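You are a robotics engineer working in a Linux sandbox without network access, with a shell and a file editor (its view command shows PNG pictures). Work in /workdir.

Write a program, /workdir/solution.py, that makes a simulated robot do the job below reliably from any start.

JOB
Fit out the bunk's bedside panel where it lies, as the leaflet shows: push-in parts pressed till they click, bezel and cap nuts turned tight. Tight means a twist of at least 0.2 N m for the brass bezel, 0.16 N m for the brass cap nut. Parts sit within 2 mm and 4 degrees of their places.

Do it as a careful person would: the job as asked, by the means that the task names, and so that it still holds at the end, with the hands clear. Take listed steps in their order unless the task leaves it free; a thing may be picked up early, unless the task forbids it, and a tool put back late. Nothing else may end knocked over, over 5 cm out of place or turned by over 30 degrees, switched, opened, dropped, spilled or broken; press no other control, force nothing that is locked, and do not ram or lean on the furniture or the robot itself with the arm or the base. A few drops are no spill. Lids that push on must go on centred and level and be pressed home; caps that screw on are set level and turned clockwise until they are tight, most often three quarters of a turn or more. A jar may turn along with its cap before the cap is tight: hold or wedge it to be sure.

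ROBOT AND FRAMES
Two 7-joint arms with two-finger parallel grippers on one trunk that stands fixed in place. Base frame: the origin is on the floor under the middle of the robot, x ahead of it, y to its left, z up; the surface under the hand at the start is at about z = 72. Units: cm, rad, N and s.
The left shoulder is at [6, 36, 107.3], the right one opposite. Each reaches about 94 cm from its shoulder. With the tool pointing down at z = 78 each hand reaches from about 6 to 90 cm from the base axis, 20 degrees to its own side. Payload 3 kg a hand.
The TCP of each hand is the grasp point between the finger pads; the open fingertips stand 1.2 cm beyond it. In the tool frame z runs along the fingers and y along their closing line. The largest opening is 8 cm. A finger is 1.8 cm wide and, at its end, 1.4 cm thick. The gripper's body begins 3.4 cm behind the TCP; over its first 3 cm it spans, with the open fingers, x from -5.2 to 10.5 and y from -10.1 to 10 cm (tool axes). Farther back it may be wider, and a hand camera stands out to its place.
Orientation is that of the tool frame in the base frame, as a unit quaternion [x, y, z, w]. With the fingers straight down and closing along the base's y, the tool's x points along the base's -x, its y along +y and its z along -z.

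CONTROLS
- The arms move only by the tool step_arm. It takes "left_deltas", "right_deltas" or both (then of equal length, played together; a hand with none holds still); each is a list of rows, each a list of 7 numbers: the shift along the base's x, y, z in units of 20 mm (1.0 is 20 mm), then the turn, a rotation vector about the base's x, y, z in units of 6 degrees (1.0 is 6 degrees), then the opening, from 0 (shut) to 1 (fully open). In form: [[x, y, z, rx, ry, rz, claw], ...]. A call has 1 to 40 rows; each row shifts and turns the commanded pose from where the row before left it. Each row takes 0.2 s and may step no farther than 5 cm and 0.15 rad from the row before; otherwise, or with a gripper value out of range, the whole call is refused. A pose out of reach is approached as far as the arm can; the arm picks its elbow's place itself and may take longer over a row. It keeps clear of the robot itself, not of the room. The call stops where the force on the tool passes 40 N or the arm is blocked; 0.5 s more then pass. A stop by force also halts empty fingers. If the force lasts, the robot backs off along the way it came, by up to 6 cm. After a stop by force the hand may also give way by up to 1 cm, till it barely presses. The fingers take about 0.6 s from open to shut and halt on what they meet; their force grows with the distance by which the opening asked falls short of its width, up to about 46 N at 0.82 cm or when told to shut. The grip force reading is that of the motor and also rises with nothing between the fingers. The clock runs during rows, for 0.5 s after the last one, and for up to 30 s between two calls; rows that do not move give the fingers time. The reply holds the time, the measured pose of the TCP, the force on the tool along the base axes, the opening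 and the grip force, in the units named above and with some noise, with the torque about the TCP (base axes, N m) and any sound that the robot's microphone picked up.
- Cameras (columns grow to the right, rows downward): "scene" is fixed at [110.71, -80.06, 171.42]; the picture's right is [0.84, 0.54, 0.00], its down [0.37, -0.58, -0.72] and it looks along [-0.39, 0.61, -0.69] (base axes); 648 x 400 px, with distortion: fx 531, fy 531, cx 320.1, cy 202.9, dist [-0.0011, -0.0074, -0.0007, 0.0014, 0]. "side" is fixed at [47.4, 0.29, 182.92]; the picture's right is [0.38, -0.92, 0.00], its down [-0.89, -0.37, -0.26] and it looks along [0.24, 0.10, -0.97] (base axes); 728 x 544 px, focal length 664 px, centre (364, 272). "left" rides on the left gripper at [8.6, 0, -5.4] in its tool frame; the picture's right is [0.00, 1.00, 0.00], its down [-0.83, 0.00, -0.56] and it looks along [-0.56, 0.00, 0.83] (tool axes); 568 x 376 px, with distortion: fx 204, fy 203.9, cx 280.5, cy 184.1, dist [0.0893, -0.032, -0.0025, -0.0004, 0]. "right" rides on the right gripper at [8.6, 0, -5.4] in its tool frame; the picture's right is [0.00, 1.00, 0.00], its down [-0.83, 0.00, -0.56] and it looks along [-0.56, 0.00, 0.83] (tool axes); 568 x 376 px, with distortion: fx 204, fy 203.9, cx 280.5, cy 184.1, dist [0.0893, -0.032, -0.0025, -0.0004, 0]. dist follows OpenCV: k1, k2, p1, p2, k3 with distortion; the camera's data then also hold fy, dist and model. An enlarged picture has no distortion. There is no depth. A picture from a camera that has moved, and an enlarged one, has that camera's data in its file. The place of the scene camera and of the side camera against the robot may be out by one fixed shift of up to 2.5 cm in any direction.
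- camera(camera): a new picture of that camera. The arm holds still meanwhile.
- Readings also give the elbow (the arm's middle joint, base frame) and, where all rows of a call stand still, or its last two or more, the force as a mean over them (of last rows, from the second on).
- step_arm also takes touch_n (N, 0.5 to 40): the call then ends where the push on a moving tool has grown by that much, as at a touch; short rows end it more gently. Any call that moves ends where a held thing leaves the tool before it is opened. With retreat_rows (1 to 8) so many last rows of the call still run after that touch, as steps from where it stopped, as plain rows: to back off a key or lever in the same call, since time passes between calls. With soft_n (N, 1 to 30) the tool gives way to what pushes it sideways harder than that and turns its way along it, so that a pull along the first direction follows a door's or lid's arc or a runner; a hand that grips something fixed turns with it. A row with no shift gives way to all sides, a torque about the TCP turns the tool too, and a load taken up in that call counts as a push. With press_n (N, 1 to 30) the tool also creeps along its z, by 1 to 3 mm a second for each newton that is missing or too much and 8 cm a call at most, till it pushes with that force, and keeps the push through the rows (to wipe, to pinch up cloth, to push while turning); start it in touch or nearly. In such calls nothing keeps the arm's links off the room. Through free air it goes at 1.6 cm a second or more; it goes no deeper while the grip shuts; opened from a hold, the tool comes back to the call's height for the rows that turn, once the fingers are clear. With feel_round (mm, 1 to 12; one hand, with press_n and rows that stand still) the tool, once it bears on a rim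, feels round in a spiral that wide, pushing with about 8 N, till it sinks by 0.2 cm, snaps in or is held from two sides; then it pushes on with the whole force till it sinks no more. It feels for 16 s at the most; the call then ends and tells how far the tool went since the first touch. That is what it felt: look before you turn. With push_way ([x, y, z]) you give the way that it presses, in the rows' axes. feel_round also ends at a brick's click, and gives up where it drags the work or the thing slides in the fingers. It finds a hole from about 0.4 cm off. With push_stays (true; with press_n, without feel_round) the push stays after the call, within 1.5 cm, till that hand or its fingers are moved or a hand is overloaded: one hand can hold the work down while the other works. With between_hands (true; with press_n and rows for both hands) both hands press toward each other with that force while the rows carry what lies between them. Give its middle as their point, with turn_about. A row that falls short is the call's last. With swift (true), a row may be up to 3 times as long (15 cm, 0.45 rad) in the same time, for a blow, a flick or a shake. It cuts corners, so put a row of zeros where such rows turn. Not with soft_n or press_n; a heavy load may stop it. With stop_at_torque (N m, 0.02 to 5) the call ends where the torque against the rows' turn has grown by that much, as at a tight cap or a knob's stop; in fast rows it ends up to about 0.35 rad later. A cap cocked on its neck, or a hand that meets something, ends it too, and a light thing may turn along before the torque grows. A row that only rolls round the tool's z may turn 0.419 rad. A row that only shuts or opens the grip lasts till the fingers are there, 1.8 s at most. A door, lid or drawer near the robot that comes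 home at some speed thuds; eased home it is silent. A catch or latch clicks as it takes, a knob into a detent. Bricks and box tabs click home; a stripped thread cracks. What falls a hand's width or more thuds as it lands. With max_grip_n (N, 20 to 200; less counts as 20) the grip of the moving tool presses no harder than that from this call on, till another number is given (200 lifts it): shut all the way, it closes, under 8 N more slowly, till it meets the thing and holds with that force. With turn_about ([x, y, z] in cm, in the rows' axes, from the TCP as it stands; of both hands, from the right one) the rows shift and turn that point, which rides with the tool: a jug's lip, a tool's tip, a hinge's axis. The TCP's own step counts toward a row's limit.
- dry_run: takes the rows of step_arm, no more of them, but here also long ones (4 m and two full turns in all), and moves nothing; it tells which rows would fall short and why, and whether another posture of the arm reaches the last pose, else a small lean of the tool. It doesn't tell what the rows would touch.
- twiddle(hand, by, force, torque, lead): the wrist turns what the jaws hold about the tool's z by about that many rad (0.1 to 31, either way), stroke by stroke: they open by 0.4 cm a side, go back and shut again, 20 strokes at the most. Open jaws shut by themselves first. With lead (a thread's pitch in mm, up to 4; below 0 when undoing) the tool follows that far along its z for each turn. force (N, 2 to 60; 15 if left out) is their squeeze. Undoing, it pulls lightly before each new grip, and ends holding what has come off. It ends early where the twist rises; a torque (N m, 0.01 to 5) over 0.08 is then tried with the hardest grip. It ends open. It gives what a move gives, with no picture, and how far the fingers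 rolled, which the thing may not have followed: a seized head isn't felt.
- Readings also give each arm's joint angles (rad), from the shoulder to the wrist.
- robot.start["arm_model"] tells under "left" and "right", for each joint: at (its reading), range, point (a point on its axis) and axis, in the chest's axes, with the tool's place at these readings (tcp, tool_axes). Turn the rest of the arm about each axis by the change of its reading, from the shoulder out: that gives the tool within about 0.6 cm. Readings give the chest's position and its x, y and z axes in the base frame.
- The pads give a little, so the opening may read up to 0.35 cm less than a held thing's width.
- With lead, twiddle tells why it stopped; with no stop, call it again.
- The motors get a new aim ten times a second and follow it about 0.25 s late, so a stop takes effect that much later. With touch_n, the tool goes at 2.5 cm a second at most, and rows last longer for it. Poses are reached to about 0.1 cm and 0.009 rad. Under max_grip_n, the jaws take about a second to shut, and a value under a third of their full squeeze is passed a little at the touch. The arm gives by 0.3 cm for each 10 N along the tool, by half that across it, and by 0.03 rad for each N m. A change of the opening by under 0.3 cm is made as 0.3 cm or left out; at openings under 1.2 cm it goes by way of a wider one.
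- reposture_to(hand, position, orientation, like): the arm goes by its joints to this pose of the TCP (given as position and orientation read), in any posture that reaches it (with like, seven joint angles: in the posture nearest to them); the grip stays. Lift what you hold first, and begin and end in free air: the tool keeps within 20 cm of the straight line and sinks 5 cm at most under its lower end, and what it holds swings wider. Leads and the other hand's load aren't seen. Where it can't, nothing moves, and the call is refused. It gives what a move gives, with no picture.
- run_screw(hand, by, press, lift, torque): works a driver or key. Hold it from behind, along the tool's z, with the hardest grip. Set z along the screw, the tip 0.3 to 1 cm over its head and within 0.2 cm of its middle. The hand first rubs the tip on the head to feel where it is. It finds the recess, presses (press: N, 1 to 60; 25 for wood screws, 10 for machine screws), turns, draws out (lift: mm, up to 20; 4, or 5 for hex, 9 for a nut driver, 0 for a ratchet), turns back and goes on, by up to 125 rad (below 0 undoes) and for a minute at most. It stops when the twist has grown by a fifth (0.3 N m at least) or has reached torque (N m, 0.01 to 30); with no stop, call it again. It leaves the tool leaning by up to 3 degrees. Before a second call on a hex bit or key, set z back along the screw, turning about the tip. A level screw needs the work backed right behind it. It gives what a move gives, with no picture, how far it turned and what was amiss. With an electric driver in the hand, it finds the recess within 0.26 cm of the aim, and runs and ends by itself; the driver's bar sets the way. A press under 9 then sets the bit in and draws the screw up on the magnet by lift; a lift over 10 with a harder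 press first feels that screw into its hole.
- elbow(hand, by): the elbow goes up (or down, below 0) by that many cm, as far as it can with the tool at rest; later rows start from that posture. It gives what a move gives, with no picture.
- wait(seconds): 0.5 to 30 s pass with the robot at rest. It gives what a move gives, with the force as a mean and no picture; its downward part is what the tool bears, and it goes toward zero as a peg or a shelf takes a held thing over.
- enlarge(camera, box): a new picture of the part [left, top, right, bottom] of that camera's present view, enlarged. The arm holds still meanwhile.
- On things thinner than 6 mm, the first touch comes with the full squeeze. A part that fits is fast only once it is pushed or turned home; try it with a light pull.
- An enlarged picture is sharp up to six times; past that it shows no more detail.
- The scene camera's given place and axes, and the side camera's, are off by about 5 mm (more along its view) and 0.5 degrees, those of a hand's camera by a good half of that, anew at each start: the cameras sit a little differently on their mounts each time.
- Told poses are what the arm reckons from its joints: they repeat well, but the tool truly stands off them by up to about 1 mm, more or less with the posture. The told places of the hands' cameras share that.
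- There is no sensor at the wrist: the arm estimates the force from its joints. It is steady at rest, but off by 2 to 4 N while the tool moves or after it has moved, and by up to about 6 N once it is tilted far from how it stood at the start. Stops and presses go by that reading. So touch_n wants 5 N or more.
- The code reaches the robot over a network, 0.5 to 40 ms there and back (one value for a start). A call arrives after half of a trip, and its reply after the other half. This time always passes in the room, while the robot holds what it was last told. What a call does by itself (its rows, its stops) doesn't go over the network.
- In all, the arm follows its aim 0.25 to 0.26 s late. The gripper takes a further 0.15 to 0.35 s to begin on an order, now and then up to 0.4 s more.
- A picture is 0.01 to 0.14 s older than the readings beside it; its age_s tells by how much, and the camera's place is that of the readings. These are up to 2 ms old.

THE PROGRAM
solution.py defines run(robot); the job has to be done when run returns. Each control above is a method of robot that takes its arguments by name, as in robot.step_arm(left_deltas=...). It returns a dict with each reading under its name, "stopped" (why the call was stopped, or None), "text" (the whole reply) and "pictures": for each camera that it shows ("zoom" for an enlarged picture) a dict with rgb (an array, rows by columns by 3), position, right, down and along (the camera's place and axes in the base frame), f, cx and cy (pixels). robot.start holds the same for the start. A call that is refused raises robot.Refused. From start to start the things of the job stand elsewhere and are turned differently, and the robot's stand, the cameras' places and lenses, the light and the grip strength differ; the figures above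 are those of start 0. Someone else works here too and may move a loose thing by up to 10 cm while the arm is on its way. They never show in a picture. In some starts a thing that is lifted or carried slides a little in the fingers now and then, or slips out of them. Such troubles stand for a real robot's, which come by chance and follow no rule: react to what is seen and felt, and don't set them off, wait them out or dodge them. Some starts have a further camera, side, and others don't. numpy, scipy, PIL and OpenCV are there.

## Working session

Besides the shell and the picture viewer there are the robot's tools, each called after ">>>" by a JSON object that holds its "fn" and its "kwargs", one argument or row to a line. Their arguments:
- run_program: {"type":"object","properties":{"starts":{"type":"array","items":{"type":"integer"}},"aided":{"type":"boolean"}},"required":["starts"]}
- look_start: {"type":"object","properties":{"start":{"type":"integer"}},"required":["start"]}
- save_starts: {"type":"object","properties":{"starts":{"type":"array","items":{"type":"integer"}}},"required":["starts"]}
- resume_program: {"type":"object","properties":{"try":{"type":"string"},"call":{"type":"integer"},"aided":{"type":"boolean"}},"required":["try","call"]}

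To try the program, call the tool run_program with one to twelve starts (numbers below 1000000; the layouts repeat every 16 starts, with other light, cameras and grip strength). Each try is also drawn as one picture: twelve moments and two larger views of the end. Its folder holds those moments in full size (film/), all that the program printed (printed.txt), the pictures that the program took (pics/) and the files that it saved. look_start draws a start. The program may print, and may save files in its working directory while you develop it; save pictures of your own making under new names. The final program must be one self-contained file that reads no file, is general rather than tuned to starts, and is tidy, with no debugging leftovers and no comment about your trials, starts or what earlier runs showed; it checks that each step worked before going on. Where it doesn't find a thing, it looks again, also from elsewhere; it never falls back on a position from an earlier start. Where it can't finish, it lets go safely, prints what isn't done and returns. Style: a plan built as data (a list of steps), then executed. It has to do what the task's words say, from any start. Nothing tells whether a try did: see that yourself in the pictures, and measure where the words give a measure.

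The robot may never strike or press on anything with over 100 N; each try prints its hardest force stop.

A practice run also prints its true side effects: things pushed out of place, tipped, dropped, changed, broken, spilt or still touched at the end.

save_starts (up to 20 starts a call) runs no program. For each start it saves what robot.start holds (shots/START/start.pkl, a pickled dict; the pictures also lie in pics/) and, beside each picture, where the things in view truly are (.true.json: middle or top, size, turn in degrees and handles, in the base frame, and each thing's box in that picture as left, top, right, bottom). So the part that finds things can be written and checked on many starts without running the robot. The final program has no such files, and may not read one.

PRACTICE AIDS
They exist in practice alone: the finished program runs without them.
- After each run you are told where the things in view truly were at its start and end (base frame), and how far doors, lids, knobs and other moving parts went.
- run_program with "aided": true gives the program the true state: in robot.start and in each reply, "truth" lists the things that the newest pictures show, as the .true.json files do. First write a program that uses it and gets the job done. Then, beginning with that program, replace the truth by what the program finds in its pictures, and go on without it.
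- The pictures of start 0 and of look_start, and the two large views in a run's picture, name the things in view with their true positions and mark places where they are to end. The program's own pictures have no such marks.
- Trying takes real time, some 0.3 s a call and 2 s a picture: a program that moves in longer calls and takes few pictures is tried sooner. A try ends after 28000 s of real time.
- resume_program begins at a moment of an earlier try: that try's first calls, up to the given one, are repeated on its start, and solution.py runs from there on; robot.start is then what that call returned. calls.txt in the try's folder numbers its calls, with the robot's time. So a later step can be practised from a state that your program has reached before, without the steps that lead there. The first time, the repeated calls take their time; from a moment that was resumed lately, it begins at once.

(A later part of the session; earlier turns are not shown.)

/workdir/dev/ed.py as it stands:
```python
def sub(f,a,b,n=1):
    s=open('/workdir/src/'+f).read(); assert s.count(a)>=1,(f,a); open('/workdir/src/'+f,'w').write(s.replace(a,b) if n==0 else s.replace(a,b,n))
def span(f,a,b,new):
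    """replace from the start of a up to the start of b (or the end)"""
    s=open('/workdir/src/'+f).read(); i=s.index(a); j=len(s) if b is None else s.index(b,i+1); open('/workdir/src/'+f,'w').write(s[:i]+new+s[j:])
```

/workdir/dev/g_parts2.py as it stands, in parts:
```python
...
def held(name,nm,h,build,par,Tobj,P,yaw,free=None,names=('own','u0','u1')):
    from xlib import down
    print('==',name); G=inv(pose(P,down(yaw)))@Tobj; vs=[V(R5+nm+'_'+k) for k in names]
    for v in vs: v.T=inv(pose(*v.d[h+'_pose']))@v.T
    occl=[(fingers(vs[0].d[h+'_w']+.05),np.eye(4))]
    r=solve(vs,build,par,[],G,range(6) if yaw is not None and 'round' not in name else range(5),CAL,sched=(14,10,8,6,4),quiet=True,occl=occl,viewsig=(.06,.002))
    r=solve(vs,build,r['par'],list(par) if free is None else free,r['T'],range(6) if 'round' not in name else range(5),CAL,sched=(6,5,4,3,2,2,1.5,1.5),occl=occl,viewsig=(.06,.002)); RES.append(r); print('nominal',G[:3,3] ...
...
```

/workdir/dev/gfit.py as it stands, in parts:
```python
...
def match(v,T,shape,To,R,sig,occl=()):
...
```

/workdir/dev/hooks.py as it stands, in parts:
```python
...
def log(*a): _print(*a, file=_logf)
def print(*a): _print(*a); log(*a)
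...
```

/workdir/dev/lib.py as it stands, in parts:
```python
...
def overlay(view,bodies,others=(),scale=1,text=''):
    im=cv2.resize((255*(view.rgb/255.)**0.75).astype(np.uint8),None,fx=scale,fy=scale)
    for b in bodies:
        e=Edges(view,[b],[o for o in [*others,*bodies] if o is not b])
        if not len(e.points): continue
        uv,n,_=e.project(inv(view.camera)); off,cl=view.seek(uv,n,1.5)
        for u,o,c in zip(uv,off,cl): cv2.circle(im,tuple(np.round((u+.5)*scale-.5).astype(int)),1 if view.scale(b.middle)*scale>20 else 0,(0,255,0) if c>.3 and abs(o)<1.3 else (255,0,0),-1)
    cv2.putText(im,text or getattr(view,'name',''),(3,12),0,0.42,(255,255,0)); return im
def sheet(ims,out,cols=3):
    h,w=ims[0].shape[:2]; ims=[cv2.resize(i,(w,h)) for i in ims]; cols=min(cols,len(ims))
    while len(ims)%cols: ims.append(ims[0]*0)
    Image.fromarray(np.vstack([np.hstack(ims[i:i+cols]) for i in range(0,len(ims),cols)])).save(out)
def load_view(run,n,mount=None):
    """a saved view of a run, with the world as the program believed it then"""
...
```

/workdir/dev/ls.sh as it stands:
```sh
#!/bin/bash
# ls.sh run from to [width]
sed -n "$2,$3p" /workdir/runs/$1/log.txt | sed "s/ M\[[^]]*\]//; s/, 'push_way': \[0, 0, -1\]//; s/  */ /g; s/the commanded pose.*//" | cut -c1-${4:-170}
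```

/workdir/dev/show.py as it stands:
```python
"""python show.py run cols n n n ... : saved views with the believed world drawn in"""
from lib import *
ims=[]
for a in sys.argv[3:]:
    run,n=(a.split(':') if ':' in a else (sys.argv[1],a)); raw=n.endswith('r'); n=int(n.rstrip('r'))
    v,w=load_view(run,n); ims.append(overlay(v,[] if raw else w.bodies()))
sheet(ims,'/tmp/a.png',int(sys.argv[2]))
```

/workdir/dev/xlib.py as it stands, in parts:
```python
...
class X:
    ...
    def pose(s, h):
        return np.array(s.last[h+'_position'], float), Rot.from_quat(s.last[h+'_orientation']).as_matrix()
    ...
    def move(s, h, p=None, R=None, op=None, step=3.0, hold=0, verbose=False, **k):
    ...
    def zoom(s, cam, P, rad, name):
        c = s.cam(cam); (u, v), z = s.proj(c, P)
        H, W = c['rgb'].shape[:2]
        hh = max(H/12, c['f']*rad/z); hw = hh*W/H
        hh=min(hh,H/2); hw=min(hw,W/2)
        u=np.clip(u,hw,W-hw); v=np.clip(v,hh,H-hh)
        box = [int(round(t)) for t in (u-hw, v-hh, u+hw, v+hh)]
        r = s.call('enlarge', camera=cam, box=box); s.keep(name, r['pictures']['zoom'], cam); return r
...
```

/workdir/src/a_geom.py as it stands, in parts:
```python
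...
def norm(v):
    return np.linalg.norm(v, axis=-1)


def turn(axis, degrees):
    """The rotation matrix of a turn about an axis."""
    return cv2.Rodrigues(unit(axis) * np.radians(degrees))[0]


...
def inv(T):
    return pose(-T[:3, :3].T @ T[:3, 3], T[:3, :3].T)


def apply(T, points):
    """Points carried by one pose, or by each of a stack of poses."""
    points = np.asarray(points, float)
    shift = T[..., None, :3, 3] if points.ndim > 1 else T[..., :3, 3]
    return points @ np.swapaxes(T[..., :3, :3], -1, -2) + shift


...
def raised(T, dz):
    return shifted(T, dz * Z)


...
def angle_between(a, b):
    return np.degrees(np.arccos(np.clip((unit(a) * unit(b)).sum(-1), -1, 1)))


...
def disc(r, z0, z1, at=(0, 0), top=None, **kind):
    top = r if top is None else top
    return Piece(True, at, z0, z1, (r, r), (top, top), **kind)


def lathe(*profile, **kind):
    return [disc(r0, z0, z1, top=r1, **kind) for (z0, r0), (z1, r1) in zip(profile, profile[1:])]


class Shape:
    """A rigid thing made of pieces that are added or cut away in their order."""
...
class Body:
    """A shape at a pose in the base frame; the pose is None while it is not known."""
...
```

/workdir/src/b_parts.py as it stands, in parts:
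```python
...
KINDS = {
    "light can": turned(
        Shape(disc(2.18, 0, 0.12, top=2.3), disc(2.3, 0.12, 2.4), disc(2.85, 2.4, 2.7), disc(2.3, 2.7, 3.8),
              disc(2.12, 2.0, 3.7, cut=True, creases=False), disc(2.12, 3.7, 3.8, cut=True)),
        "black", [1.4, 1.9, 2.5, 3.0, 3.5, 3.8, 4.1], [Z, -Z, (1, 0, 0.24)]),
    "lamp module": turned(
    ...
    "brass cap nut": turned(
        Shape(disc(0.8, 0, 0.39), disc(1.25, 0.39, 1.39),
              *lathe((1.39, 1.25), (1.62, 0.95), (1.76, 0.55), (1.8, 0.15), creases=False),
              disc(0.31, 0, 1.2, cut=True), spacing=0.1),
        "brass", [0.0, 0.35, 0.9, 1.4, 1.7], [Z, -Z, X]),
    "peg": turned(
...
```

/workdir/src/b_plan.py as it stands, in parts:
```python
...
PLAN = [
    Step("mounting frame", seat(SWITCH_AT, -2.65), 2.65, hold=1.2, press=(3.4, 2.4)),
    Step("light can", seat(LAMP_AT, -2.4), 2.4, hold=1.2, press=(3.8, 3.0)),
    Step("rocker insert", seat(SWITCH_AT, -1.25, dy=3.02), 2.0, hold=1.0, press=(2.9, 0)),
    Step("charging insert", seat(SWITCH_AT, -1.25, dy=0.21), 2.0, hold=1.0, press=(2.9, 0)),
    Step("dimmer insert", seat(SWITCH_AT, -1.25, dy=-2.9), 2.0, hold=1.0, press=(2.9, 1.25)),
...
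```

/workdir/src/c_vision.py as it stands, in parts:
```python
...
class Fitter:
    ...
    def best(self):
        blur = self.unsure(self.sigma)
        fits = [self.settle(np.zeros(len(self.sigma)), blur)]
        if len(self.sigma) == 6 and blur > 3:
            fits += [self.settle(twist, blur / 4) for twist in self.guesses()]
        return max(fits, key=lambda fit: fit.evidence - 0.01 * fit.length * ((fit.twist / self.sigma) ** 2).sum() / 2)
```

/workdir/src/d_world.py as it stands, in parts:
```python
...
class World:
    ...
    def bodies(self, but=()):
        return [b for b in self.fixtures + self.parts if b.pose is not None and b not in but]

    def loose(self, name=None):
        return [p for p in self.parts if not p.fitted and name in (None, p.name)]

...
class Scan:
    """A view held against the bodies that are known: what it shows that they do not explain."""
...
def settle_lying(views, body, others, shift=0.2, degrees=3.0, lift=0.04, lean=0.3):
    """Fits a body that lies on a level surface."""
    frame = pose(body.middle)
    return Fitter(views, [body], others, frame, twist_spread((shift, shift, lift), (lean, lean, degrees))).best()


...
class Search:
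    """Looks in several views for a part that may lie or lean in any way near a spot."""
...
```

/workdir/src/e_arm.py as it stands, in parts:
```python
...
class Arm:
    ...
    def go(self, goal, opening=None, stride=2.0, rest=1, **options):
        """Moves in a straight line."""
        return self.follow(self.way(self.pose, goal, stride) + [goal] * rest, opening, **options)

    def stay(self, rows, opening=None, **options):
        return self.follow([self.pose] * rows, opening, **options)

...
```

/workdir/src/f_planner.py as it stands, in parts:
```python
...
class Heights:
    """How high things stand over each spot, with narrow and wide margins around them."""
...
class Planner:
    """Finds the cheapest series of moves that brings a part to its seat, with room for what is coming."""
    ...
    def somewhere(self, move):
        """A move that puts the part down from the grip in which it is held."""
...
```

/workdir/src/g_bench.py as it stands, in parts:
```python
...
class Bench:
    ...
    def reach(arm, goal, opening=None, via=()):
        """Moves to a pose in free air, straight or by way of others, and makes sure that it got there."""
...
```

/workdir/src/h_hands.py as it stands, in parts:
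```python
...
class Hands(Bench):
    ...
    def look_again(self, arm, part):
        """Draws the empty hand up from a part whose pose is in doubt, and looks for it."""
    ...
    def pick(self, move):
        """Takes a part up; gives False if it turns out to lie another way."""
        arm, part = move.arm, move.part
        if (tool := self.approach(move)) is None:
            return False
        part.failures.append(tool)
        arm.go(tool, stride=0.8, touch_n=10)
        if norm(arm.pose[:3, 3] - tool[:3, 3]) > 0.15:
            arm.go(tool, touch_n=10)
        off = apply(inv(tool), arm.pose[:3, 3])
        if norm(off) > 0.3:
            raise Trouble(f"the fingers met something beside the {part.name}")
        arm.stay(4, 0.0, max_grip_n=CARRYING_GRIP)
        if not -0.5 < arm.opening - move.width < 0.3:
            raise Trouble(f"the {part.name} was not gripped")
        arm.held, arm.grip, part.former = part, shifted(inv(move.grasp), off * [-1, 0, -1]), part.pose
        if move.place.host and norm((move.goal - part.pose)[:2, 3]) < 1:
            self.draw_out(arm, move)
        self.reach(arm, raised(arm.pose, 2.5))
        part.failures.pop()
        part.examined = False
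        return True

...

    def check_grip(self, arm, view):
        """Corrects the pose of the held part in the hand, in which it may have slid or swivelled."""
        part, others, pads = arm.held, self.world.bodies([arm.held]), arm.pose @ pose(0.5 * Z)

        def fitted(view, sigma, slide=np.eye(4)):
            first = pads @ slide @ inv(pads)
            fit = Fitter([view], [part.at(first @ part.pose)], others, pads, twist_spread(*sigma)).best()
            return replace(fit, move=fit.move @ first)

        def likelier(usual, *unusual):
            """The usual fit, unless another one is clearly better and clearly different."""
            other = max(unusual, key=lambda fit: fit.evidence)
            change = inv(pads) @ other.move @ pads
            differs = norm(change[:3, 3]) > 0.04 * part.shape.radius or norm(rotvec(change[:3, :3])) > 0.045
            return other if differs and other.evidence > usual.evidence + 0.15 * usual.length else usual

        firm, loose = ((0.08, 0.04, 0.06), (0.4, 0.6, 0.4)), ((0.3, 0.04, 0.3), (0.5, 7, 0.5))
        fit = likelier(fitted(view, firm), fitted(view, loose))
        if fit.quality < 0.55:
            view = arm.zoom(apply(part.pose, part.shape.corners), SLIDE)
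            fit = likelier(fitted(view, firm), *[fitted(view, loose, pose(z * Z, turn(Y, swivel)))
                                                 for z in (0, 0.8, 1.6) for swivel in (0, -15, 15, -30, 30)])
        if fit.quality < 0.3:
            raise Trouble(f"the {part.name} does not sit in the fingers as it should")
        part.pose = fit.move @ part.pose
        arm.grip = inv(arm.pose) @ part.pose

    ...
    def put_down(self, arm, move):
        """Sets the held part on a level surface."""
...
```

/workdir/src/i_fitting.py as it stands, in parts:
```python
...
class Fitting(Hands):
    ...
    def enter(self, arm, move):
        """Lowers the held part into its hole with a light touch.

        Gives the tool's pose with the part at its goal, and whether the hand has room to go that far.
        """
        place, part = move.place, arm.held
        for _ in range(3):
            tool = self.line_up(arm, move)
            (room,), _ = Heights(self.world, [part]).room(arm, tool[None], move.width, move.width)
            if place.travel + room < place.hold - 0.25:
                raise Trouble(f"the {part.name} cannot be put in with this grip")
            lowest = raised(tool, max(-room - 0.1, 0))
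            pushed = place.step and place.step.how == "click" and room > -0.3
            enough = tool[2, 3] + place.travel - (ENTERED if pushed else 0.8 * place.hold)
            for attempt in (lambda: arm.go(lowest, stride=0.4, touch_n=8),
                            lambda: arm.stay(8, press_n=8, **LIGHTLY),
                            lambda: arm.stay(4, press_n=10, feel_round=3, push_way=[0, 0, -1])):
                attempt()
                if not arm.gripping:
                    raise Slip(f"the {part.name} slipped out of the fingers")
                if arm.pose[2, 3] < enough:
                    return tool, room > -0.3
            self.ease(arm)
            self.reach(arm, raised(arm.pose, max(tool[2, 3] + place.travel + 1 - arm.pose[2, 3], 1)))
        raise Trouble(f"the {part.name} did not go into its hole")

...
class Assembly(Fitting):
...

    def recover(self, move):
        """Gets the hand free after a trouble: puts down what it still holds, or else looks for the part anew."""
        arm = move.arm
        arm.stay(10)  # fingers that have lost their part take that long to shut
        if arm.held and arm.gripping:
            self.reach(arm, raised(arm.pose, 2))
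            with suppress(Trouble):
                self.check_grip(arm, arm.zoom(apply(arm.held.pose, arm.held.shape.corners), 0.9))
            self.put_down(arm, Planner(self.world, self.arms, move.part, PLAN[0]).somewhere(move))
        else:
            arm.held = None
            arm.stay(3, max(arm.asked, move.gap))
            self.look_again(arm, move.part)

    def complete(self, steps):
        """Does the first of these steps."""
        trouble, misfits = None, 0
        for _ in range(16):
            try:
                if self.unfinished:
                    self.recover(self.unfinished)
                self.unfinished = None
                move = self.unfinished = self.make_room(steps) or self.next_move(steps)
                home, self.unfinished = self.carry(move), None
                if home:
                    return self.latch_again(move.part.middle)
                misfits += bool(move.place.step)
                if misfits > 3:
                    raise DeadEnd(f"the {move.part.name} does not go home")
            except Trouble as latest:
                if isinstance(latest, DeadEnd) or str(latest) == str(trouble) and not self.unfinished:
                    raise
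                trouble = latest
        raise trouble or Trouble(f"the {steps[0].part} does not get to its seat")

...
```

```bash
cd /workdir && sed -n '/^class Match/,/^def candidates/p; /^def judged/,/^def identify/p' src/d_world.py; sed -n '/^def lathe/,/^$/p; /^def disc/,/^$/p' src/a_geom.py; sed -n '/^class Fit:/,/^def twist_spread/p' src/c_vision.py; sed -n 1,40p dev/lib.py | cut -c1-200
```

```text
class Match:
    name: str
    pose: np.ndarray
    score: float
    cover: float = 0.0
    quality: float = 0.0
    in_sight: float = 0.0

    @property
    def good(self):
        return self.quality > 0.4 and self.cover > (0.1 if self.quality > 0.7 else 0.25) and self.in_sight > 0.55


def best_of(matches):
    return max(matches, key=lambda match: match.score, default=None)


def settle_lying(views, body, others, shift=0.2, degrees=3.0, lift=0.04, lean=0.3):
    """Fits a body that lies on a level surface."""
    frame = pose(body.middle)
    return Fitter(views, [body], others, frame, twist_spread((shift, shift, lift), (lean, lean, degrees))).best()


def candidates(scan, blob, name):
def judged(scans, name, T, *spreads):
    """A kind of part fitted by its edges from a pose on, with a score of edges and colour together."""
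    kind, views = KINDS[name], [scan.view for scan in scans]
    body = Body(name, kind.shape, kind.colour, T)
    fit = settle_lying(views, body, scans[0].known, *spreads)
    body.pose = fit.move @ T
    area, seen, whole = np.mean([np.hstack(scan.cover(body, scan.support(kind.colour))) for scan in scans], 0)
    usual = angle_between(body.pose[2, :3], kind.rests[0][2, :3]) < 20
    score = fit.evidence / sum(view.scale(body.middle) for view in views) + 1.5 * area + 1.0 * usual
    return Match(name, body.pose, score, area / (seen + 0.1), fit.quality, seen / (whole + 0.1))


def identify(scan, blob, names):
def disc(r, z0, z1, at=(0, 0), top=None, **kind):
    top = r if top is None else top
    return Piece(True, at, z0, z1, (r, r), (top, top), **kind)

def lathe(*profile, **kind):
    return [disc(r0, z0, z1, top=r1, **kind) for (z0, r0), (z1, r1) in zip(profile, profile[1:])]

class Fit:
    """How bodies have to move to lie on the edges in some pictures, and how well they then do."""
    move: np.ndarray
    twist: np.ndarray
    length: float       # pixels of edge that should show
    found: float        # pixels of edge that do
    doubt: np.ndarray   # what is left of the spread of the twist

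    @property
    def quality(self):
        return self.found / (self.length + 20)

    @property
    def evidence(self):
        return self.found - 0.35 * self.length


def twist_spread(shift, degrees):
"""development helpers: load the modules into one namespace, load saved pictures"""
import glob, pickle, json, sys, time
from types import SimpleNamespace
from PIL import Image
for _f in sorted(glob.glob('/workdir/src/*.py')):
    exec(compile(open(_f).read(), _f, 'exec'), globals())
np.set_printoptions(precision=3, suppress=True, linewidth=170)
YC=[6.5,16.5,6.5,-8.5,6.5,-8.5,-13.5,6.5,1.5,-8.5,-3.5,-3.5,-3.5,-3.5,-3.5,1.5]
def start_of(s): return pickle.load(open(f'/workdir/shots/{s}/start.pkl','rb'))
def fake_arms(s):
    D=start_of(s); out={}
    for h in ('left','right'):
        out[h]=SimpleNamespace(name=h,mount=MOUNT.copy(),opening=8,told_offset=D[h+'_position']-(camera_pose(D['pictures'][h])@inv(MOUNT))[:3,3],white=np.ones(3))
    return out
def old_view(f,arms):
    d=pickle.load(open(f+'.pkl','rb')); d['rgb']=np.array(Image.open(f+'.png').convert('RGB')); a=arms[d['cam']]; a.opening=d[d['cam']+'_w']
    v=View(d,a); v.name=f.split('/')[-1]; return v
def truth_of(s):
    out=[]
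    for c in ('scene','side','left','right'):
        try: T=json.load(open(f'/workdir/shots/{s}/pics/000_{c}.true.json'))['things']
        except FileNotFoundError: continue
        for t in T:
            if not any(u['name']==t['name'] and u['centre']==t['centre'] for u in out): out.append(t)
    return out
def true_pose(t):
    k=KINDS[t['name']]; R=turn(Z,t['yaw'])@(turn(Y,-90) if t['tilt']>45 else np.eye(3))
    z=t['foot_top_z'][0]-(k.shape.hull@R.T)[:,2].min()
    return pose([*(np.array(t['centre'])-R@k.shape.middle)[:2],z],R)
def overlay(view,bodies,others=(),scale=1,text=''):
    im=cv2.resize((255*(view.rgb/255.)**0.75).astype(np.uint8),None,fx=scale,fy=scale)
    for b in bodies:
        e=Edges(view,[b],[o for o in [*others,*bodies] if o is not b])
        if not len(e.points): continue
        uv,n,_=e.project(inv(view.camera)); off,cl=view.seek(uv,n,1.5)
        for u,o,c in zip(uv,off,cl): cv2.circle(im,tuple(np.round((u+.5)*scale-.5).astype(int)),1 if view.scale(b.middle)*scale>20 else 0,(0,255,0) if c>.3 and abs(o)<1.3 else (255,0,0),-1)
    cv2.putText(im,text or getattr(view,'name',''),(3,12),0,0.42,(255,255,0)); return im
def sheet(ims,out,cols=3):
    h,w=ims[0].shape[:2]; ims=[cv2.resize(i,(w,h)) for i in ims]; cols=min(cols,len(ims))
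    while len(ims)%cols: ims.append(ims[0]*0)
```

```bash
cd /workdir/dev && cat > t_nut.py <<'E'
from lib import *
def nut(zc,zk,rh,ch):
    return Shape(disc(0.8,0,zc),disc(0.8,zc,zk,top=1.25),disc(1.25,zk,1.39),*lathe((1.39,1.25),(1.62,0.95),(1.76,0.55),(1.8,0.15),creases=False),
      disc(rh+ch,0,ch,top=rh,cut=True),disc(rh,ch,1.2,cut=True),spacing=0.1)
vs=[load_view('037_start4',n) for n in (169,171,172)]; w=vs[0][1]; views=[v for v,_ in vs]
T=pose((66.45,-1.95,76.95),turn(X,180))
def q(shape,show=None):
    b=Body('n',shape,'brass',T)
    for s in (0.3,0.08): f=settle_lying(views,b,w.bodies(),s,2,0.05,2); b.pose=f.move@b.pose
    if show: sheet([overlay(v,[b],w.bodies()) for v in views],'/tmp/a.png',3)
    return round(f.quality,2),round(f.evidence),b.pose[:3,3].round(2)
print('old',q(KINDS['brass cap nut'].shape))
R=[]
for zc in (0.15,0.2,0.25,0.3):
  for zk in (0.4,0.45,0.5,0.55,0.6):
    R.append((q(nut(zc,zk,0.3,0.1)),zc,zk))
R.sort(key=lambda r:-r[0][1]); print(*R[:5],sep='\n')
zc,zk=R[0][1:]
for rh in (0.28,0.31,0.34): print(rh,[q(nut(zc,zk,rh,ch))[:2] for ch in (0.06,0.08,0.1,0.12)])
q(nut(zc,zk,0.31,0.08),1)
E
python t_nut.py
```

```text
old (np.float64(0.53), 498, array([66.37, -2.03, 76.99]))
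((np.float64(0.55), 639, array([66.37, -2.03, 77.01])), 0.3, 0.4)
((np.float64(0.55), 632, array([66.37, -2.02, 77.01])), 0.25, 0.4)
((np.float64(0.55), 608, array([66.37, -2.02, 77.01])), 0.2, 0.4)
((np.float64(0.54), 595, array([66.37, -2.03, 77.01])), 0.15, 0.4)
((np.float64(0.54), 592, array([66.37, -2.03, 77.01])), 0.3, 0.45)
0.28 [(np.float64(0.53), 546), (np.float64(0.52), 532), (np.float64(0.52), 528), (np.float64(0.54), 598)]
0.31 [(np.float64(0.55), 610), (np.float64(0.56), 648), (np.float64(0.56), 663), (np.float64(0.53), 570)]
0.34 [(np.float64(0.56), 658), (np.float64(0.54), 606), (np.float64(0.51), 512), (np.float64(0.5), 486)]
```

View /tmp/a.png

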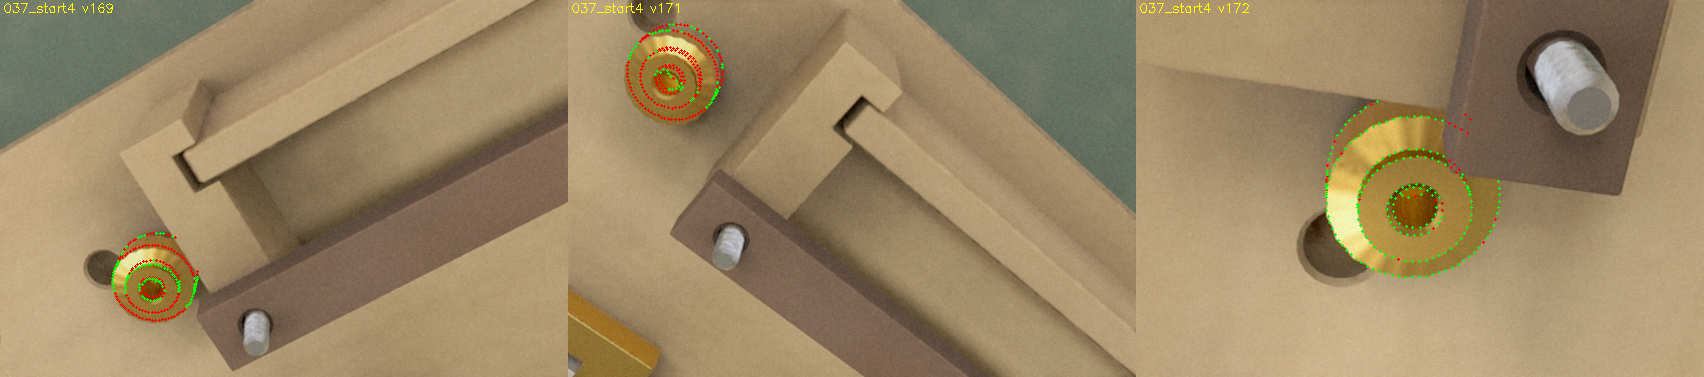

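```bash
cd /workdir/dev && cat > t_loc4.py <<'E'
from lib import *
import re, multiprocessing as mp
cases=[]
for f in sorted(glob.glob('/workdir/runs/0[23]*/log.txt')):
    run=f.split('/')[-2]; true=None
    for l in open(f):
        if l.startswith('MOVE'): true=None
        if 'TRUE ' in l: true=re.findall(r"([a-z ]+) \[([-\d., ]+)\] yaw\S+ tilt(\d+)",l)
        m=re.match(r"LOCATE (.*) views(\[.*?\]) spot\[(.*?)\] ->",l)
        if m and true:
            spot=np.array(m[3].split(),float); ts=[(np.array(eval(c)),int(t)) for n,c,t in true if m[1] in n]
            ts=[t for t in ts if norm(t[0]-spot)<7]
            if ts: cases.append((run,m[1],eval(m[2]),spot,*min(ts,key=lambda t:norm(t[0]-spot))))
def one(c):
    run,name,ns,spot,centre,tilt=c
    vs=[load_view(run,n) for n in ns]; w=vs[-1][1]
    p=min(w.loose(name),key=lambda p:-1 if p.pose is None else norm(p.middle-spot)); p.pose=None
    t=time.process_time(); m=Search([Scan(v,w) for v,_ in vs],p,spot,Heights(w)).best()
    e=norm(apply(m.pose,p.shape.middle)-centre); a=angle_between(m.pose[:3,2],Z)
    return run,name,ns[0],e,a,tilt,m.quality,m.cover,time.process_time()-t
if __name__=='__main__':
    if len(sys.argv)>2: cases=[c for c in cases if sys.argv[2] in c[1]]
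    with mp.Pool(2) as P: R=P.map(one,cases,1)
    pickle.dump(R,open(f'/tmp/loc_{sys.argv[1]}.pkl','wb'))
    bad=[r for r in R if r[3]>0.35 or abs(r[4]-r[5])>8 or r[6]<0.45 or r[7]<0.1]
    print(len(R),'cases',len(bad),'bad; mean q',np.mean([r[6] for r in R]).round(2),'t',np.mean([r[8] for r in R]).round(1))
    for r in bad: print(r[0],r[1][-10:],r[2],'err%.2f tilt %.0f/%d q%.2f c%.2f'%r[3:8])
E
export OMP_NUM_THREADS=1 OPENBLAS_NUM_THREADS=1; timeout 570 python t_loc4.py old
```

```text
43 cases 7 bad; mean q 0.77 t 6.6
031_start3 rass bezel 103 err3.50 tilt 96/39 q0.10 c-0.03
031_start31 ge bracket 150 err1.33 tilt 92/28 q0.35 c-0.12
031_start31 ge bracket 173 err0.21 tilt 27/28 q0.78 c-0.08
031_start9 book bar 182 err0.13 tilt 1/180 q0.86 c0.82
031_start9 book bar 194 err0.70 tilt 16/164 q0.83 c0.56
037_start4 ss cap nut 164 err4.08 tilt 89/0 q0.30 c0.13
037_start4 ss cap nut 169 err0.42 tilt 6/180 q0.58 c0.63
```

```bash
cd /workdir/dev && python - <<'E'
from ed import *
sub('d_world.py','''    body.pose = fit.move @ T
    area, seen''','''    body.pose = fit.move @ T
    if len(views) > 1:  # they agree only to about a millimetre, so each may shift that far by itself
        fits = [settle_lying([view], body, scans[0].known, 0.06, 0.3, 0.06, 0.3) for view in views]
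        fit = replace(fit, length=sum(each.length for each in fits), found=sum(each.found for each in fits))
    area, seen''')
sub('b_parts.py','''        Shape(disc(0.8, 0, 0.39), disc(1.25, 0.39, 1.39),''','''        Shape(*lathe((0, 0.8), (0.25, 0.8), (0.4, 1.25), (1.39, 1.25)),''')
sub('b_parts.py','''              disc(0.31, 0, 1.2, cut=True), spacing=0.1),
        "brass", [0.0, 0.35, 0.9, 1.4, 1.7], [Z, -Z, X]),''','''              *lathe((0, 0.4), (0.09, 0.31), (1.2, 0.31), cut=True), spacing=0.1),
        "brass", [0.0, 0.35, 0.9, 1.4, 1.7], [Z, -Z, X]),''')
E
export OMP_NUM_THREADS=1 OPENBLAS_NUM_THREADS=1; timeout 570 python t_loc4.py new; python - <<'E'
import pickle
A,B=[pickle.load(open(f'/tmp/loc_{k}.pkl','rb')) for k in ('old','new')]
for a,b in zip(A,B):
    if a[6]<0.6 or b[6]<0.6: print(a[0],a[1][-8:],a[2],'err %.2f>%.2f q %.2f>%.2f'%(a[3],b[3],a[6],b[6]))
E
```

```text
43 cases 6 bad; mean q 0.82 t 8.3
031_start3 rass bezel 103 err3.51 tilt 96/39 q0.23 c-0.03
031_start31 ge bracket 150 err1.33 tilt 27/28 q0.37 c-0.15
031_start31 ge bracket 173 err0.21 tilt 27/28 q0.82 c-0.08
031_start9 book bar 182 err0.13 tilt 1/180 q0.89 c0.82
031_start9 book bar 194 err0.70 tilt 16/164 q0.86 c0.56
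037_start4 ss cap nut 164 err3.59 tilt 6/0 q0.17 c0.11
029_start4 ight can 72 err 0.23>0.33 q 0.57>0.61
029_start4 p module 146 err 0.23>0.23 q 0.56>0.58
031_start3 ss bezel 103 err 3.50>3.51 q 0.10>0.23
031_start31  bracket 150 err 1.33>1.33 q 0.35>0.37
037_start4  cap nut 164 err 4.08>3.59 q 0.30>0.17
037_start4  cap nut 169 err 0.42>0.33 q 0.58>0.80
```

```bash
cd /workdir && dev/ls.sh 037_start4 1262 1290 130 | grep -v "  fit\| fit "; echo ....; n=$(grep -n "STATE s17" runs/037_start11/log.txt | cut -d: -f1); grep -n "TRUE\|LOCATE\|^MOVE" runs/037_start11/log.txt | tail -9 | cut -c1-210; dev/ls.sh 037_start11 $n $((n+16)) 170; awk '/^class Place/{f=1} f' src/f_planner.py
```

```text
 #746 1664s r step6 {'press_n': 3, 'soft_n': 3} -> [67.17 1.2 83.66] y90.0 t0.7 r-0.4 w2.37 F[0.6 1.2 1.6] 
 #747 1666s r step2 -> [67.02 1.12 84.31] y90.0 t0.4 r-0.1 w2.37 F[ 0.1 0.6 -2.1] 
TROUBLE in enter : the brass cap nut did not go into its hole
RECOVER
 #748 1668s r step10 -> [67.03 1.11 84.33] y90.0 t0.4 r-0.1 w2.37 F[ 0.1 0.6 -2.1] 
 #749 1669s r step2 -> [67.01 1.13 86.3 ] y90.0 t0.4 r-0.1 w2.37 F[-0.4 1.6 -1.9] 
 #750 v184 r zoom3.9 
 #751 1672s r step7 -> [62.98 -9.59 81.9 ] y60.1 t0.5 r0.1 w2.37 F[-0.8 1.8 -2.3] 
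 #752 1673s r step2 -> [62.88 -9.47 79.44] y59.6 t0.0 r-0.2 w2.37 F[-0.1 1. -1.2] 
 #753 1674s r step2 -> [62.97 -9.45 79.39] y60.1 t0.8 r-0.2 w2.37 F[ 0.3 -0.4 -1.7] 
 #754 1676s r step9 {'touch_n': 7} -> [62.9 -9.57 76.56] y60.1 t0.5 r-0.0 w2.37 F[0. 1.5 1. ] 
 #755 1677s r step2 -> [62.82 -9.6 76.54] y60.1 t0.5 r0.1 w2.37 F[-0.8 1.5 -1.2] 
 let go at [ -9.1 -16.07 -0.06] tilt0.2
 #756 1678s r step3 -> [62.83 -9.62 76.54] y60.1 t0.2 r-0.1 w3.48 F[-0.6 0.9 -2.7] 
 #757 1679s r step2 -> [62.86 -9.59 79.34] y60.1 t0.2 r-0.1 w3.48 F[ 0.2 -0.9 -1.9] 
MOVE brass cap nut r g[0. 0. 1.7] w2.50 | [62.9 -9.66 76.81] y120.1 t0.2 r0.0 -> SEAT [67.25 1.42 82.88] y75.0 t0.0 r0.0 cost 5.3
 #758 1682s r step10 -> [62.91 -9.68 83.8 ] y120.1 t0.1 r0.1 w7.99 F[-1.1 1. -1.1] 
 #759 v185 r zoom5.8 
 #760 1684s r step2 -> [62.9 -9.57 83.8 ] y120.0 t0.3 r0.0 w5.62 F[-1.3 0.8 -1. ] 
 #761 1686s r step3 -> [62.77 -9.54 78.89] y120.4 t0.2 r0.3 w3.59 F[ 0. 0.5 -1.6] 
 #762 v186 r zoom5.1 
 #763 1687s r step2 -> [62.93 -9.55 78.44] y119.9 t0.1 r-0.2 w3.59 F[ 0.3 1. -2.6] 
 #764 1688s r step3 {'touch_n': 10} -> [62.86 -9.49 76.82] y120.5 t0.2 r0.3 w3.59 F[-0.8 0. -2.3] 
 #765 1691s r step4 {'max_grip_n': 20} -> [62.92 -9.55 76.87] y120.4 t0.2 r0.1 w2.44 F[-0.1 0.3 -1.5] 
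 #766 1692s r step2 -> [62.87 -9.58 79.37] y120.3 t0.2 r0.1 w2.44 F[ 0.3 1.5 -3.1] 
....
1367:MOVE peg r g[0.7 0.  6.3] w2.19 | [ 88.34 -29.17  73.8 ] y-116.3 t-42.1 r-0.0 -> block [ 79.73 -35.99  78.73] y60.0 t45.0 r0.0 cost 14.9
1384:   TRUE  
1402:LOCATE peg views[208, 209, 210] spot[ 93.79 -24.24  72.96] -> [ 93.59 -24.34  73.06] up[1.   0.   0.05] x148 z-32 score24.9 cover0.75 q0.79 10.4s
1403:MOVE peg r g[0.95 0.   4.  ] w1.15 | [ 67.67 -37.85  73.93] y14.9 t-17.8 r-0.0 -> put [ 58.02 -40.83  73.93] y-90.0 t-17.9 r0.0 cost 21.0
1427:MOVE peg r g[ 0.7 -0.   4. ] w1.23 | [ 58.02 -40.79  73.77] y89.7 t-41.8 r0.1 -> block [ 79.73 -35.99  76.43] y60.0 t45.0 r0.0 cost 13.7
1445:   TRUE  
1463:LOCATE peg views[218, 219, 220] spot[ 80.97 -33.34  74.79] -> [ 80.93 -33.2   74.74] up[0.99 0.12 0.01] x-156 z108 score22.0 cover0.84 q0.76 9.7s
1464:MOVE peg r g[0.95 0.   4.  ] w1.18 | [ 80.61 -32.58  75.69] y104.5 t-58.6 r-6.8 -> block [ 79.61 -36.21  76.43] y60.0 t30.0 r0.0 cost 15.8
1494:MOVE peg r g[0.  0.  6.3] w2.20 | [ 80.08 -35.38  78.73] y-15.0 t-0.0 r0.0 -> SEAT [ 65.83 -13.48  80.03] y105.0 t-0.0 r-0.0 cost 6.2
STATE s17 after call 966
=== STEP 17 peg cpu443
FORGET peg [ 93.59 -24.34 73.06]
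TROUBLE in next_move : there is no way to grip the peg
SEARCH peg
 #967 2294s r step17 -> [ 77.27 -26.38 93.1 ] y7.9 t-15.0 r0.2 w7.99 F[ 0.1 -0.8 -1.4] 
 #968 v230 r zoom1.0 
 #969 v231 r zoom6.1 
 identify brown 11 at[ 94.79 -24.32 71.98]: peg [ 93.7 -24.3 72.94] up[ 1. -0. 0.05] x148 z-32 score23.0 cover0.79 q0.76 sight0.99 good=True 0.5s
FORGET peg [ 93.7 -24.3 72.94]
TROUBLE in next_move : there is no way to grip the peg
Stopped at 17 peg there is no way to grip the peg
class Place:
    """Where a part lies or can be put."""
    pose: np.ndarray
    cost: float = 0.0
    host: Body = None       # what it goes into
    travel: float = 0.0     # how far it goes into that
    hold: float = 0.0       # how far it has to be in before it may be let go
    step: Step = None       # the step of the plan, if this is its seat
    spare: float = 0.0      # how far above this place the hand may run out of room

    def poses(self, kind):
        """The poses that all come to the same here."""
        alike = kind.alike if self.step else []
        return self.pose @ (SPINS if kind.round else np.array([np.eye(4), *alike]))


@dataclass
class Move:
    """A part is carried to a place, or, with no width between the fingers, dragged there under their tips."""
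    part: Part
    arm: Arm
    grasp: np.ndarray   # the tool's pose in the part's frame
    width: float
    gap: float
    place: Place
    goal: np.ndarray    # the part's pose there
    cost: float
    rough: bool = True  # whether the part may turn as the fingers close


def cheapest(moves):
    return min((move for move in moves if move and np.isfinite(move.cost)), key=lambda move: move.cost, default=None)


class Planner:
    """Finds the cheapest series of moves that brings a part to its seat, with room for what is coming."""

    def __init__(self, world, arms, part, step, coming=(), gone=()):
        self.world, self.arms, self.part, self.kind = world, arms, part, part.kind
        self.grasps, self.heights = grasps_of(part.kind), Heights(world, [part, *gone], coming)
        spare = 0 if step.how == "screw" else step.travel - step.hold
        self.seat = Place(world.panel.pose @ step.seat, 0.0, world.panel, step.travel, step.hold, step, spare)

    def rate(self, place, grasps, heights):
        """For each arm and grasp: what it costs to hold the part so at a place, and the tool's pose for that."""
        step, tools = place.step, place.poses(self.kind)[:, None] @ grasps.tools
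        leans, rolls = lean_of(tools), abs(tools[..., 2, 1])
        most = 61 if step is None else 1 if step.how == "screw" else 46
        foot = place.pose[:3, 3] + place.travel * Z if place.host else apply(place.pose, self.kind.shape.middle)
        costs = np.full((len(self.arms), *leans.shape), np.inf)
        for a, arm in enumerate(self.arms):
            k, g = np.nonzero((leans < most) & (rolls < (0.2 if place.host else 0.55)))
            strain = arm.posture(tools[k, g]).cost
            k, g, strain = (values[np.isfinite(strain)] for values in (k, g, strain))
            if len(k):
                room, crowding = heights.room(arm, tools[k, g], grasps.widths[g], grasps.gaps[g])
                blind = heights.hidden(pose((place.travel + 2) * Z) @ tools[k, g], foot + 0.3 * Z)
                overhead = norm((apply(tools[k, g], MOUNT[:3, 3]) - foot)[:, :2]) < 3
                sight = np.array([leans[k, g], rolls[k, g], np.maximum(-tools[k, g, 2, 0], 0), blind, overhead]).T @ (
                    (0.17, 8, 4, 3, 0) if step else (0.015, 8, 0.5, 1.5, 4 * bool(place.host)))
                short = (room < 0) * (1 - 0.5 * room)
                turning = (8 * norm(grasps.tools[g, :2, 3]) + 2 * strain) * bool(step and step.how == "screw")
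                costs[a, k, g] = np.where(room < -place.spare, np.inf, strain + crowding + sight + short + turning)
        return costs.min(1), tools[costs.argmin(1), np.arange(len(grasps.tools))]

    def stations(self, rests):
        """The places where the part can be put down to be gripped anew."""
        kind, heights, places = self.kind, self.heights, []
        for rest, spot in itertools.product(rests, SPOTS):
            hull = apply(rest, kind.shape.hull)
            feet, on_end = hull[hull[:, 2] < 0.06], abs(rest[2, 2]) > 0.9
            footing = np.ptp(feet[:, :2], axis=0).max() / hull[:, 2].max()
            rolls = kind.round and not on_end
            for yaw in [] if footing < 0.2 else [0] if kind.round and on_end else range(0, 360, 30):
                T = self.world.panel.pose @ placed(*spot, yaw)
                towards_edge = abs((T @ rest)[1, 2]) * (self.part.name != "peg")
                borne = (np.abs(heights.over(heights.exact, apply(T, feet))) < 0.1).mean() > 0.95
                if borne and heights.over(heights.roomy, apply(T, hull)).min() > -0.05 and self.on_table(apply(T, hull)):
                    places.append(Place(T @ rest, rolls * (1.5 + 12 * towards_edge) + 3 * (footing < 0.48)))
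        if self.part.name == "peg":
            block = self.world.block
            places += [Place(block.pose @ placed(0, y, 0.4), 0.0, block, 1.4, 1.2) for y in (-2.4, 2.4)]
        return places

    def on_table(self, points):
        return apply(inv(self.world.panel.pose), points)[:, 0].min() > -18.5

    def routes(self, rests):
        """Places to go to, each with the least cost of the moves that are still needed from there."""
        places = [self.seat, *self.stations(rests)]
        holds = np.array([self.rate(place, self.grasps, self.heights)[0] for place in places])
        costs, onward = [place.cost for place in places], np.r_[0, np.full(len(places) - 1, np.inf)]
        for _ in range(4):
            ends = (holds + (onward + costs)[:, None, None]).min(0) + self.grasps.costs + MOVE_COST
            onward[1:] = (holds[1:] + ends).min((1, 2))
        return [(cost, place) for cost, place in zip(onward + costs, places) if np.isfinite(cost)]

    def grip_cost(self, shift=0.0):
        """What it costs to grip the part where it lies, or after a shift."""
        picks, _ = self.rate(Place(shifted(self.part.pose, shift)), self.grasps, self.heights)
        return (picks + self.grasps.costs).min()

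    def best_move(self, routes, grasps, heights):
        part, best = self.part, None
        picks, pick_tools = self.rate(Place(part.pose), grasps, heights)
        for tool in part.failures:
            picks += 3.0 * (np.abs(pick_tools - tool).max((2, 3)) < 0.5)
        picks += grasps.costs + MOVE_COST
        for onward, place in sorted(routes, key=lambda route: route[0]):
            if onward + picks.min() >= (best.cost if best else np.inf):
                break
            holds, tools = self.rate(place, grasps, self.heights)
            a, g = np.unravel_index((picks + holds).argmin(), picks.shape)
            grasp = inv(part.pose) @ pick_tools[a, g]
            best = cheapest([best, Move(part, self.arms[a], grasp, grasps.widths[g], grasps.gaps[g], place,
                                        tools[a, g] @ inv(grasp), picks[a, g] + holds[a, g] + onward,
                                        grasps is not self.grasps)])
        return best

    def plan(self, aside=False):
        """The move to make next, or None if the part cannot be brought to its seat."""
        kind, up, panel_z = self.kind, self.part.pose[2, :3], self.world.panel.pose[2, 3]
        heights = Heights(self.world, [self.part]) if aside else self.heights
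        direct = None if aside else self.best_move([(0, self.seat)], self.grasps, heights)
        if direct and direct.cost < 9.5:
            return direct

        def as_it_lies(T):
            return T[2, :3] @ up > 0.9 or kind.round and abs(T[2, 2] - up[2]) < 0.2

        for rests in ([rest for rest in kind.rests if rest[2, 2] > 0.99 or as_it_lies(rest)], kind.rests):
            routes = self.routes(rests)
            if aside:
                routes = [(cost + 5 * (place.pose[2, 3] > panel_z - 0.1), place) for cost, place in routes
                          if not place.step]
            move = self.best_move(routes, self.grasps, heights)
            if routes and (move is None or move.arm.posture(self.part.pose @ move.grasp).slack < 0.5):
                rough = rough_grasps(self.part, self.arms, heights)
                level = [(cost, replace(place, spare=1.2)) for cost, place in routes
                         if not place.host and as_it_lies(place.pose)]
                move = cheapest([move, self.best_move(level, rough, heights) if len(rough.tools) else None])
            if move:
                return move
        return None

    def drag(self):
        """A move that drags the part to where it can be gripped, or None."""
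        part, heights, moves = self.part, self.heights, []
        hull = apply(part.pose, part.shape.hull)
        depths = part.cast(part.middle + grid([-0.7, 0, 0.7], [-0.7, 0, 0.7], [20]), np.tile(-Z, (9, 1)))
        crown = part.middle + max(20 - depths.min(), 0) * Z
        tools = np.array([pointing(crown, yaw, tilt) @ pose((-0.9 * np.sign(tilt), 0, -1.2))
                          for yaw in range(0, 360, 30) for tilt in range(-45, 46, 15)])
        awkward = 0.02 * lean_of(tools) + 0.5 * np.minimum(np.ptp(tools[:, :3, 1] @ hull.T, axis=1), 7)
        for far, bearing in itertools.product((2, 3.5, 6, 9), range(0, 360, 20)):
            shift = turn(Z, bearing) @ (far, 0, 0)
            free = heights.over(heights.exact, hull + spread(0.1, 1, 0.1)[:, None, None] * shift).min() > -0.15
            grip = self.grip_cost(shift) if free and self.on_table(hull + shift) else np.inf
            for arm in self.arms if np.isfinite(grip) else []:
                costs = grip + 0.2 * far + 0.15 * np.ptp(hull @ unit(shift)) + 2 * MOVE_COST + awkward
                for way in (pose(t * shift) @ tools for t in (0, 0.5, 1)):
                    room, crowding = heights.room(arm, way, 0, 0)
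                    costs += np.where(room > 0, (arm.posture(way).cost + crowding) / 3, np.inf)
                goal = shifted(part.pose, shift)
                moves.append(Move(part, arm, inv(part.pose) @ tools[costs.argmin()], 0, 0, Place(goal), goal, costs.min()))
        return cheapest(moves)

    def somewhere(self, move):
        """A move that puts the part down from the grip in which it is held."""
        grasp = inv(move.arm.grip)
        grasps = Grasps(grasp[None], np.array([move.width]), np.array([move.gap]), np.zeros(1))
        a, moves = self.arms.index(move.arm), []
        for place in self.stations(self.kind.rests):
            holds, tools = self.rate(place, grasps, self.heights)
            cost = holds[a, 0] + place.cost + 0.05 * norm(place.pose[:3, 3] - self.part.middle)
            if not place.host:
                moves.append(replace(move, grasp=grasp, place=place, goal=tools[a, 0] @ inv(grasp), cost=cost, rough=True))
        back = self.part.former
        return cheapest(moves) or replace(move, grasp=grasp, place=Place(back), goal=back, rough=True)
```

```bash
cd /workdir/dev && python - <<'E'
from ed import *
sub('f_planner.py','''    rough: bool = True  # whether the part may turn as the fingers close
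''','''    rough: bool = True  # whether the part may turn as the fingers close

    @property
    def entered(self):
        """Whether the part is already in the hole that it is meant for."""
        offset = (self.part.pose - self.goal)[:3, 3]
        return bool(self.place.host) and norm(offset[:2]) < 1 and offset[2] < self.place.travel + 0.3
''')
span('h_hands.py','''        if move.place.host and norm((move.goal - part.pose)[:2, 3]) < 1:''','''    def check_grip''','''        if not move.entered or self.draw_out(arm, move):
            self.reach(arm, raised(arm.pose, 2.5))
        part.failures.pop()
        part.examined = False
        return True

    @staticmethod
    def draw_out(arm, move):
        """Takes the held part out of its hole again, with too light a pull to lift the panel; gives whether it came."""
        start = arm.pose
        if all(arm.go(raised(start, move.place.travel), stride=0.3, touch_n=7)["stopped"] for _ in range(2)):
            arm.go(start, stride=0.3, touch_n=10)
            return False
        return True

''')
sub('i_fitting.py','''        place, part = move.place, arm.held
        for _ in range(3):
''','''        place, part = move.place, arm.held
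        if move.entered:
            return move.goal @ inv(arm.grip), True
        for _ in range(3):
''')
span('i_fitting.py','''    def recover(self, move):''','''    def complete(self''','''    def recover(self, move):
        """Gets the hand free after a trouble, putting down what it still holds, and looks for the part anew."""
        arm = move.arm
        arm.stay(10)  # fingers that have lost their part take that long to shut
        if arm.held and arm.gripping:
            self.set_aside(move)
        else:
            arm.held = None
            arm.stay(3, max(arm.asked, move.gap))
        self.look_again(arm, move.part)

    def set_aside(self, move):
        """Puts the held part down wherever its grip allows."""
        arm = move.arm
        self.reach(arm, raised(arm.pose, 2))
        with suppress(Trouble):
            self.check_grip(arm, arm.zoom(apply(arm.held.pose, arm.held.shape.corners), 0.9))
        self.put_down(arm, Planner(self.world, self.arms, move.part, PLAN[0]).somewhere(move))

''')
sub('i_fitting.py','''                    self.recover(self.unfinished)
        for arm in self.busy_first:''','''                    self.set_aside(self.unfinished)
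        for arm in self.busy_first:''')
E
cat ed.py | head -20; grep -n "def check_grip" -B3 ../src/h_hands.py; grep -n "def complete" -B3 ../src/i_fitting.py; python show.py 037_start11 2 230 209; cat t_case.py | head -30
```

```text
def sub(f,a,b,n=1):
    s=open('/workdir/src/'+f).read(); assert s.count(a)>=1,(f,a); open('/workdir/src/'+f,'w').write(s.replace(a,b) if n==0 else s.replace(a,b,n))
def span(f,a,b,new):
    """replace from the start of a up to the start of b (or the end)"""
    s=open('/workdir/src/'+f).read(); i=s.index(a); j=len(s) if b is None else s.index(b,i+1); open('/workdir/src/'+f,'w').write(s[:i]+new+s[j:])
95-            return False
96-        return True
97-
98:    def check_grip(self, arm, view):
275-            self.check_grip(arm, arm.zoom(apply(arm.held.pose, arm.held.shape.corners), 0.9))
276-        self.put_down(arm, Planner(self.world, self.arms, move.part, PLAN[0]).somewhere(move))
277-
278:    def complete(self, steps):
from t_plan import *
import pickle
def state_world(path):
    d=pickle.load(open(path,'rb')); w=World(); w.table_z=d['table_z']
    for k,T in d['fixtures'].items(): getattr(w,k).pose=T
    for p,(T,f) in zip(w.parts,d['parts']): p.pose,p.step=T,(min([s for s in PLAN if s.part==p.name],key=lambda s:norm((w.panel.pose@s.seat-T)[:3,3])) if f else None)
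    return w
def upto(w,n):
    for p,st in list(zip(w.parts,PLAN))[:n]: p.pose=w.panel.pose@st.seat; p.step=st
    return w
def chain(w,arms,p,st):
    for i in range(5):
        t=time.time(); m=Planner(w,arms,p,st).plan()
        if m is None: print('  NO PLAN',p.name,p.middle,f'{time.time()-t:.1f}s'); return False
        print(' ',p.name[-12:].ljust(12),describe(m,p),f'roll{np.degrees(np.arcsin((p.pose@m.grasp)[2,1])):.0f} {time.time()-t:.1f}s'); p.pose=m.goal
        if m.place.step: return True
def topview(w,out,box=(45,105,-65,65),extra=()):
    H=Heights(w); a=cells_of(np.array([box[0],box[2],0.])); b=cells_of(np.array([box[1],box[3],0.]))
    im=cv2.applyColorMap(np.clip((H.exact[a[0]:b[0],a[1]:b[1]]-w.table_z)*25,0,255).astype(np.uint8),cv2.COLORMAP_TURBO)[::-1,::-1,::-1]
    return np.ascontiguousarray(im)
if __name__=='__main__':
    w=state_world('../runs/023_start1/s17.state'); chain(w,arms_of(1),w.loose('peg')[0],PLAN[17]); ims=[topview(state_world('../runs/023_start1/s17.state'),0)]
    w=state_world('../runs/023_start9/s7.state'); ims.append(topview(w,0)); chain(w,arms_of(9),w.loose('opal lens')[0],PLAN[7])
    w=upto(true_world(10),13); ims.append(topview(w,0)); chain(w,arms_of(10),w.parts[13],PLAN[13])
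    for s in (13,15):
        w=upto(true_world(s),6); ims.append(topview(w,0)); chain(w,arms_of(s),w.parts[6],PLAN[6])
    sheet([cv2.resize(i,None,fx=.65,fy=.65) for i in ims],'/tmp/a.png',2)
```

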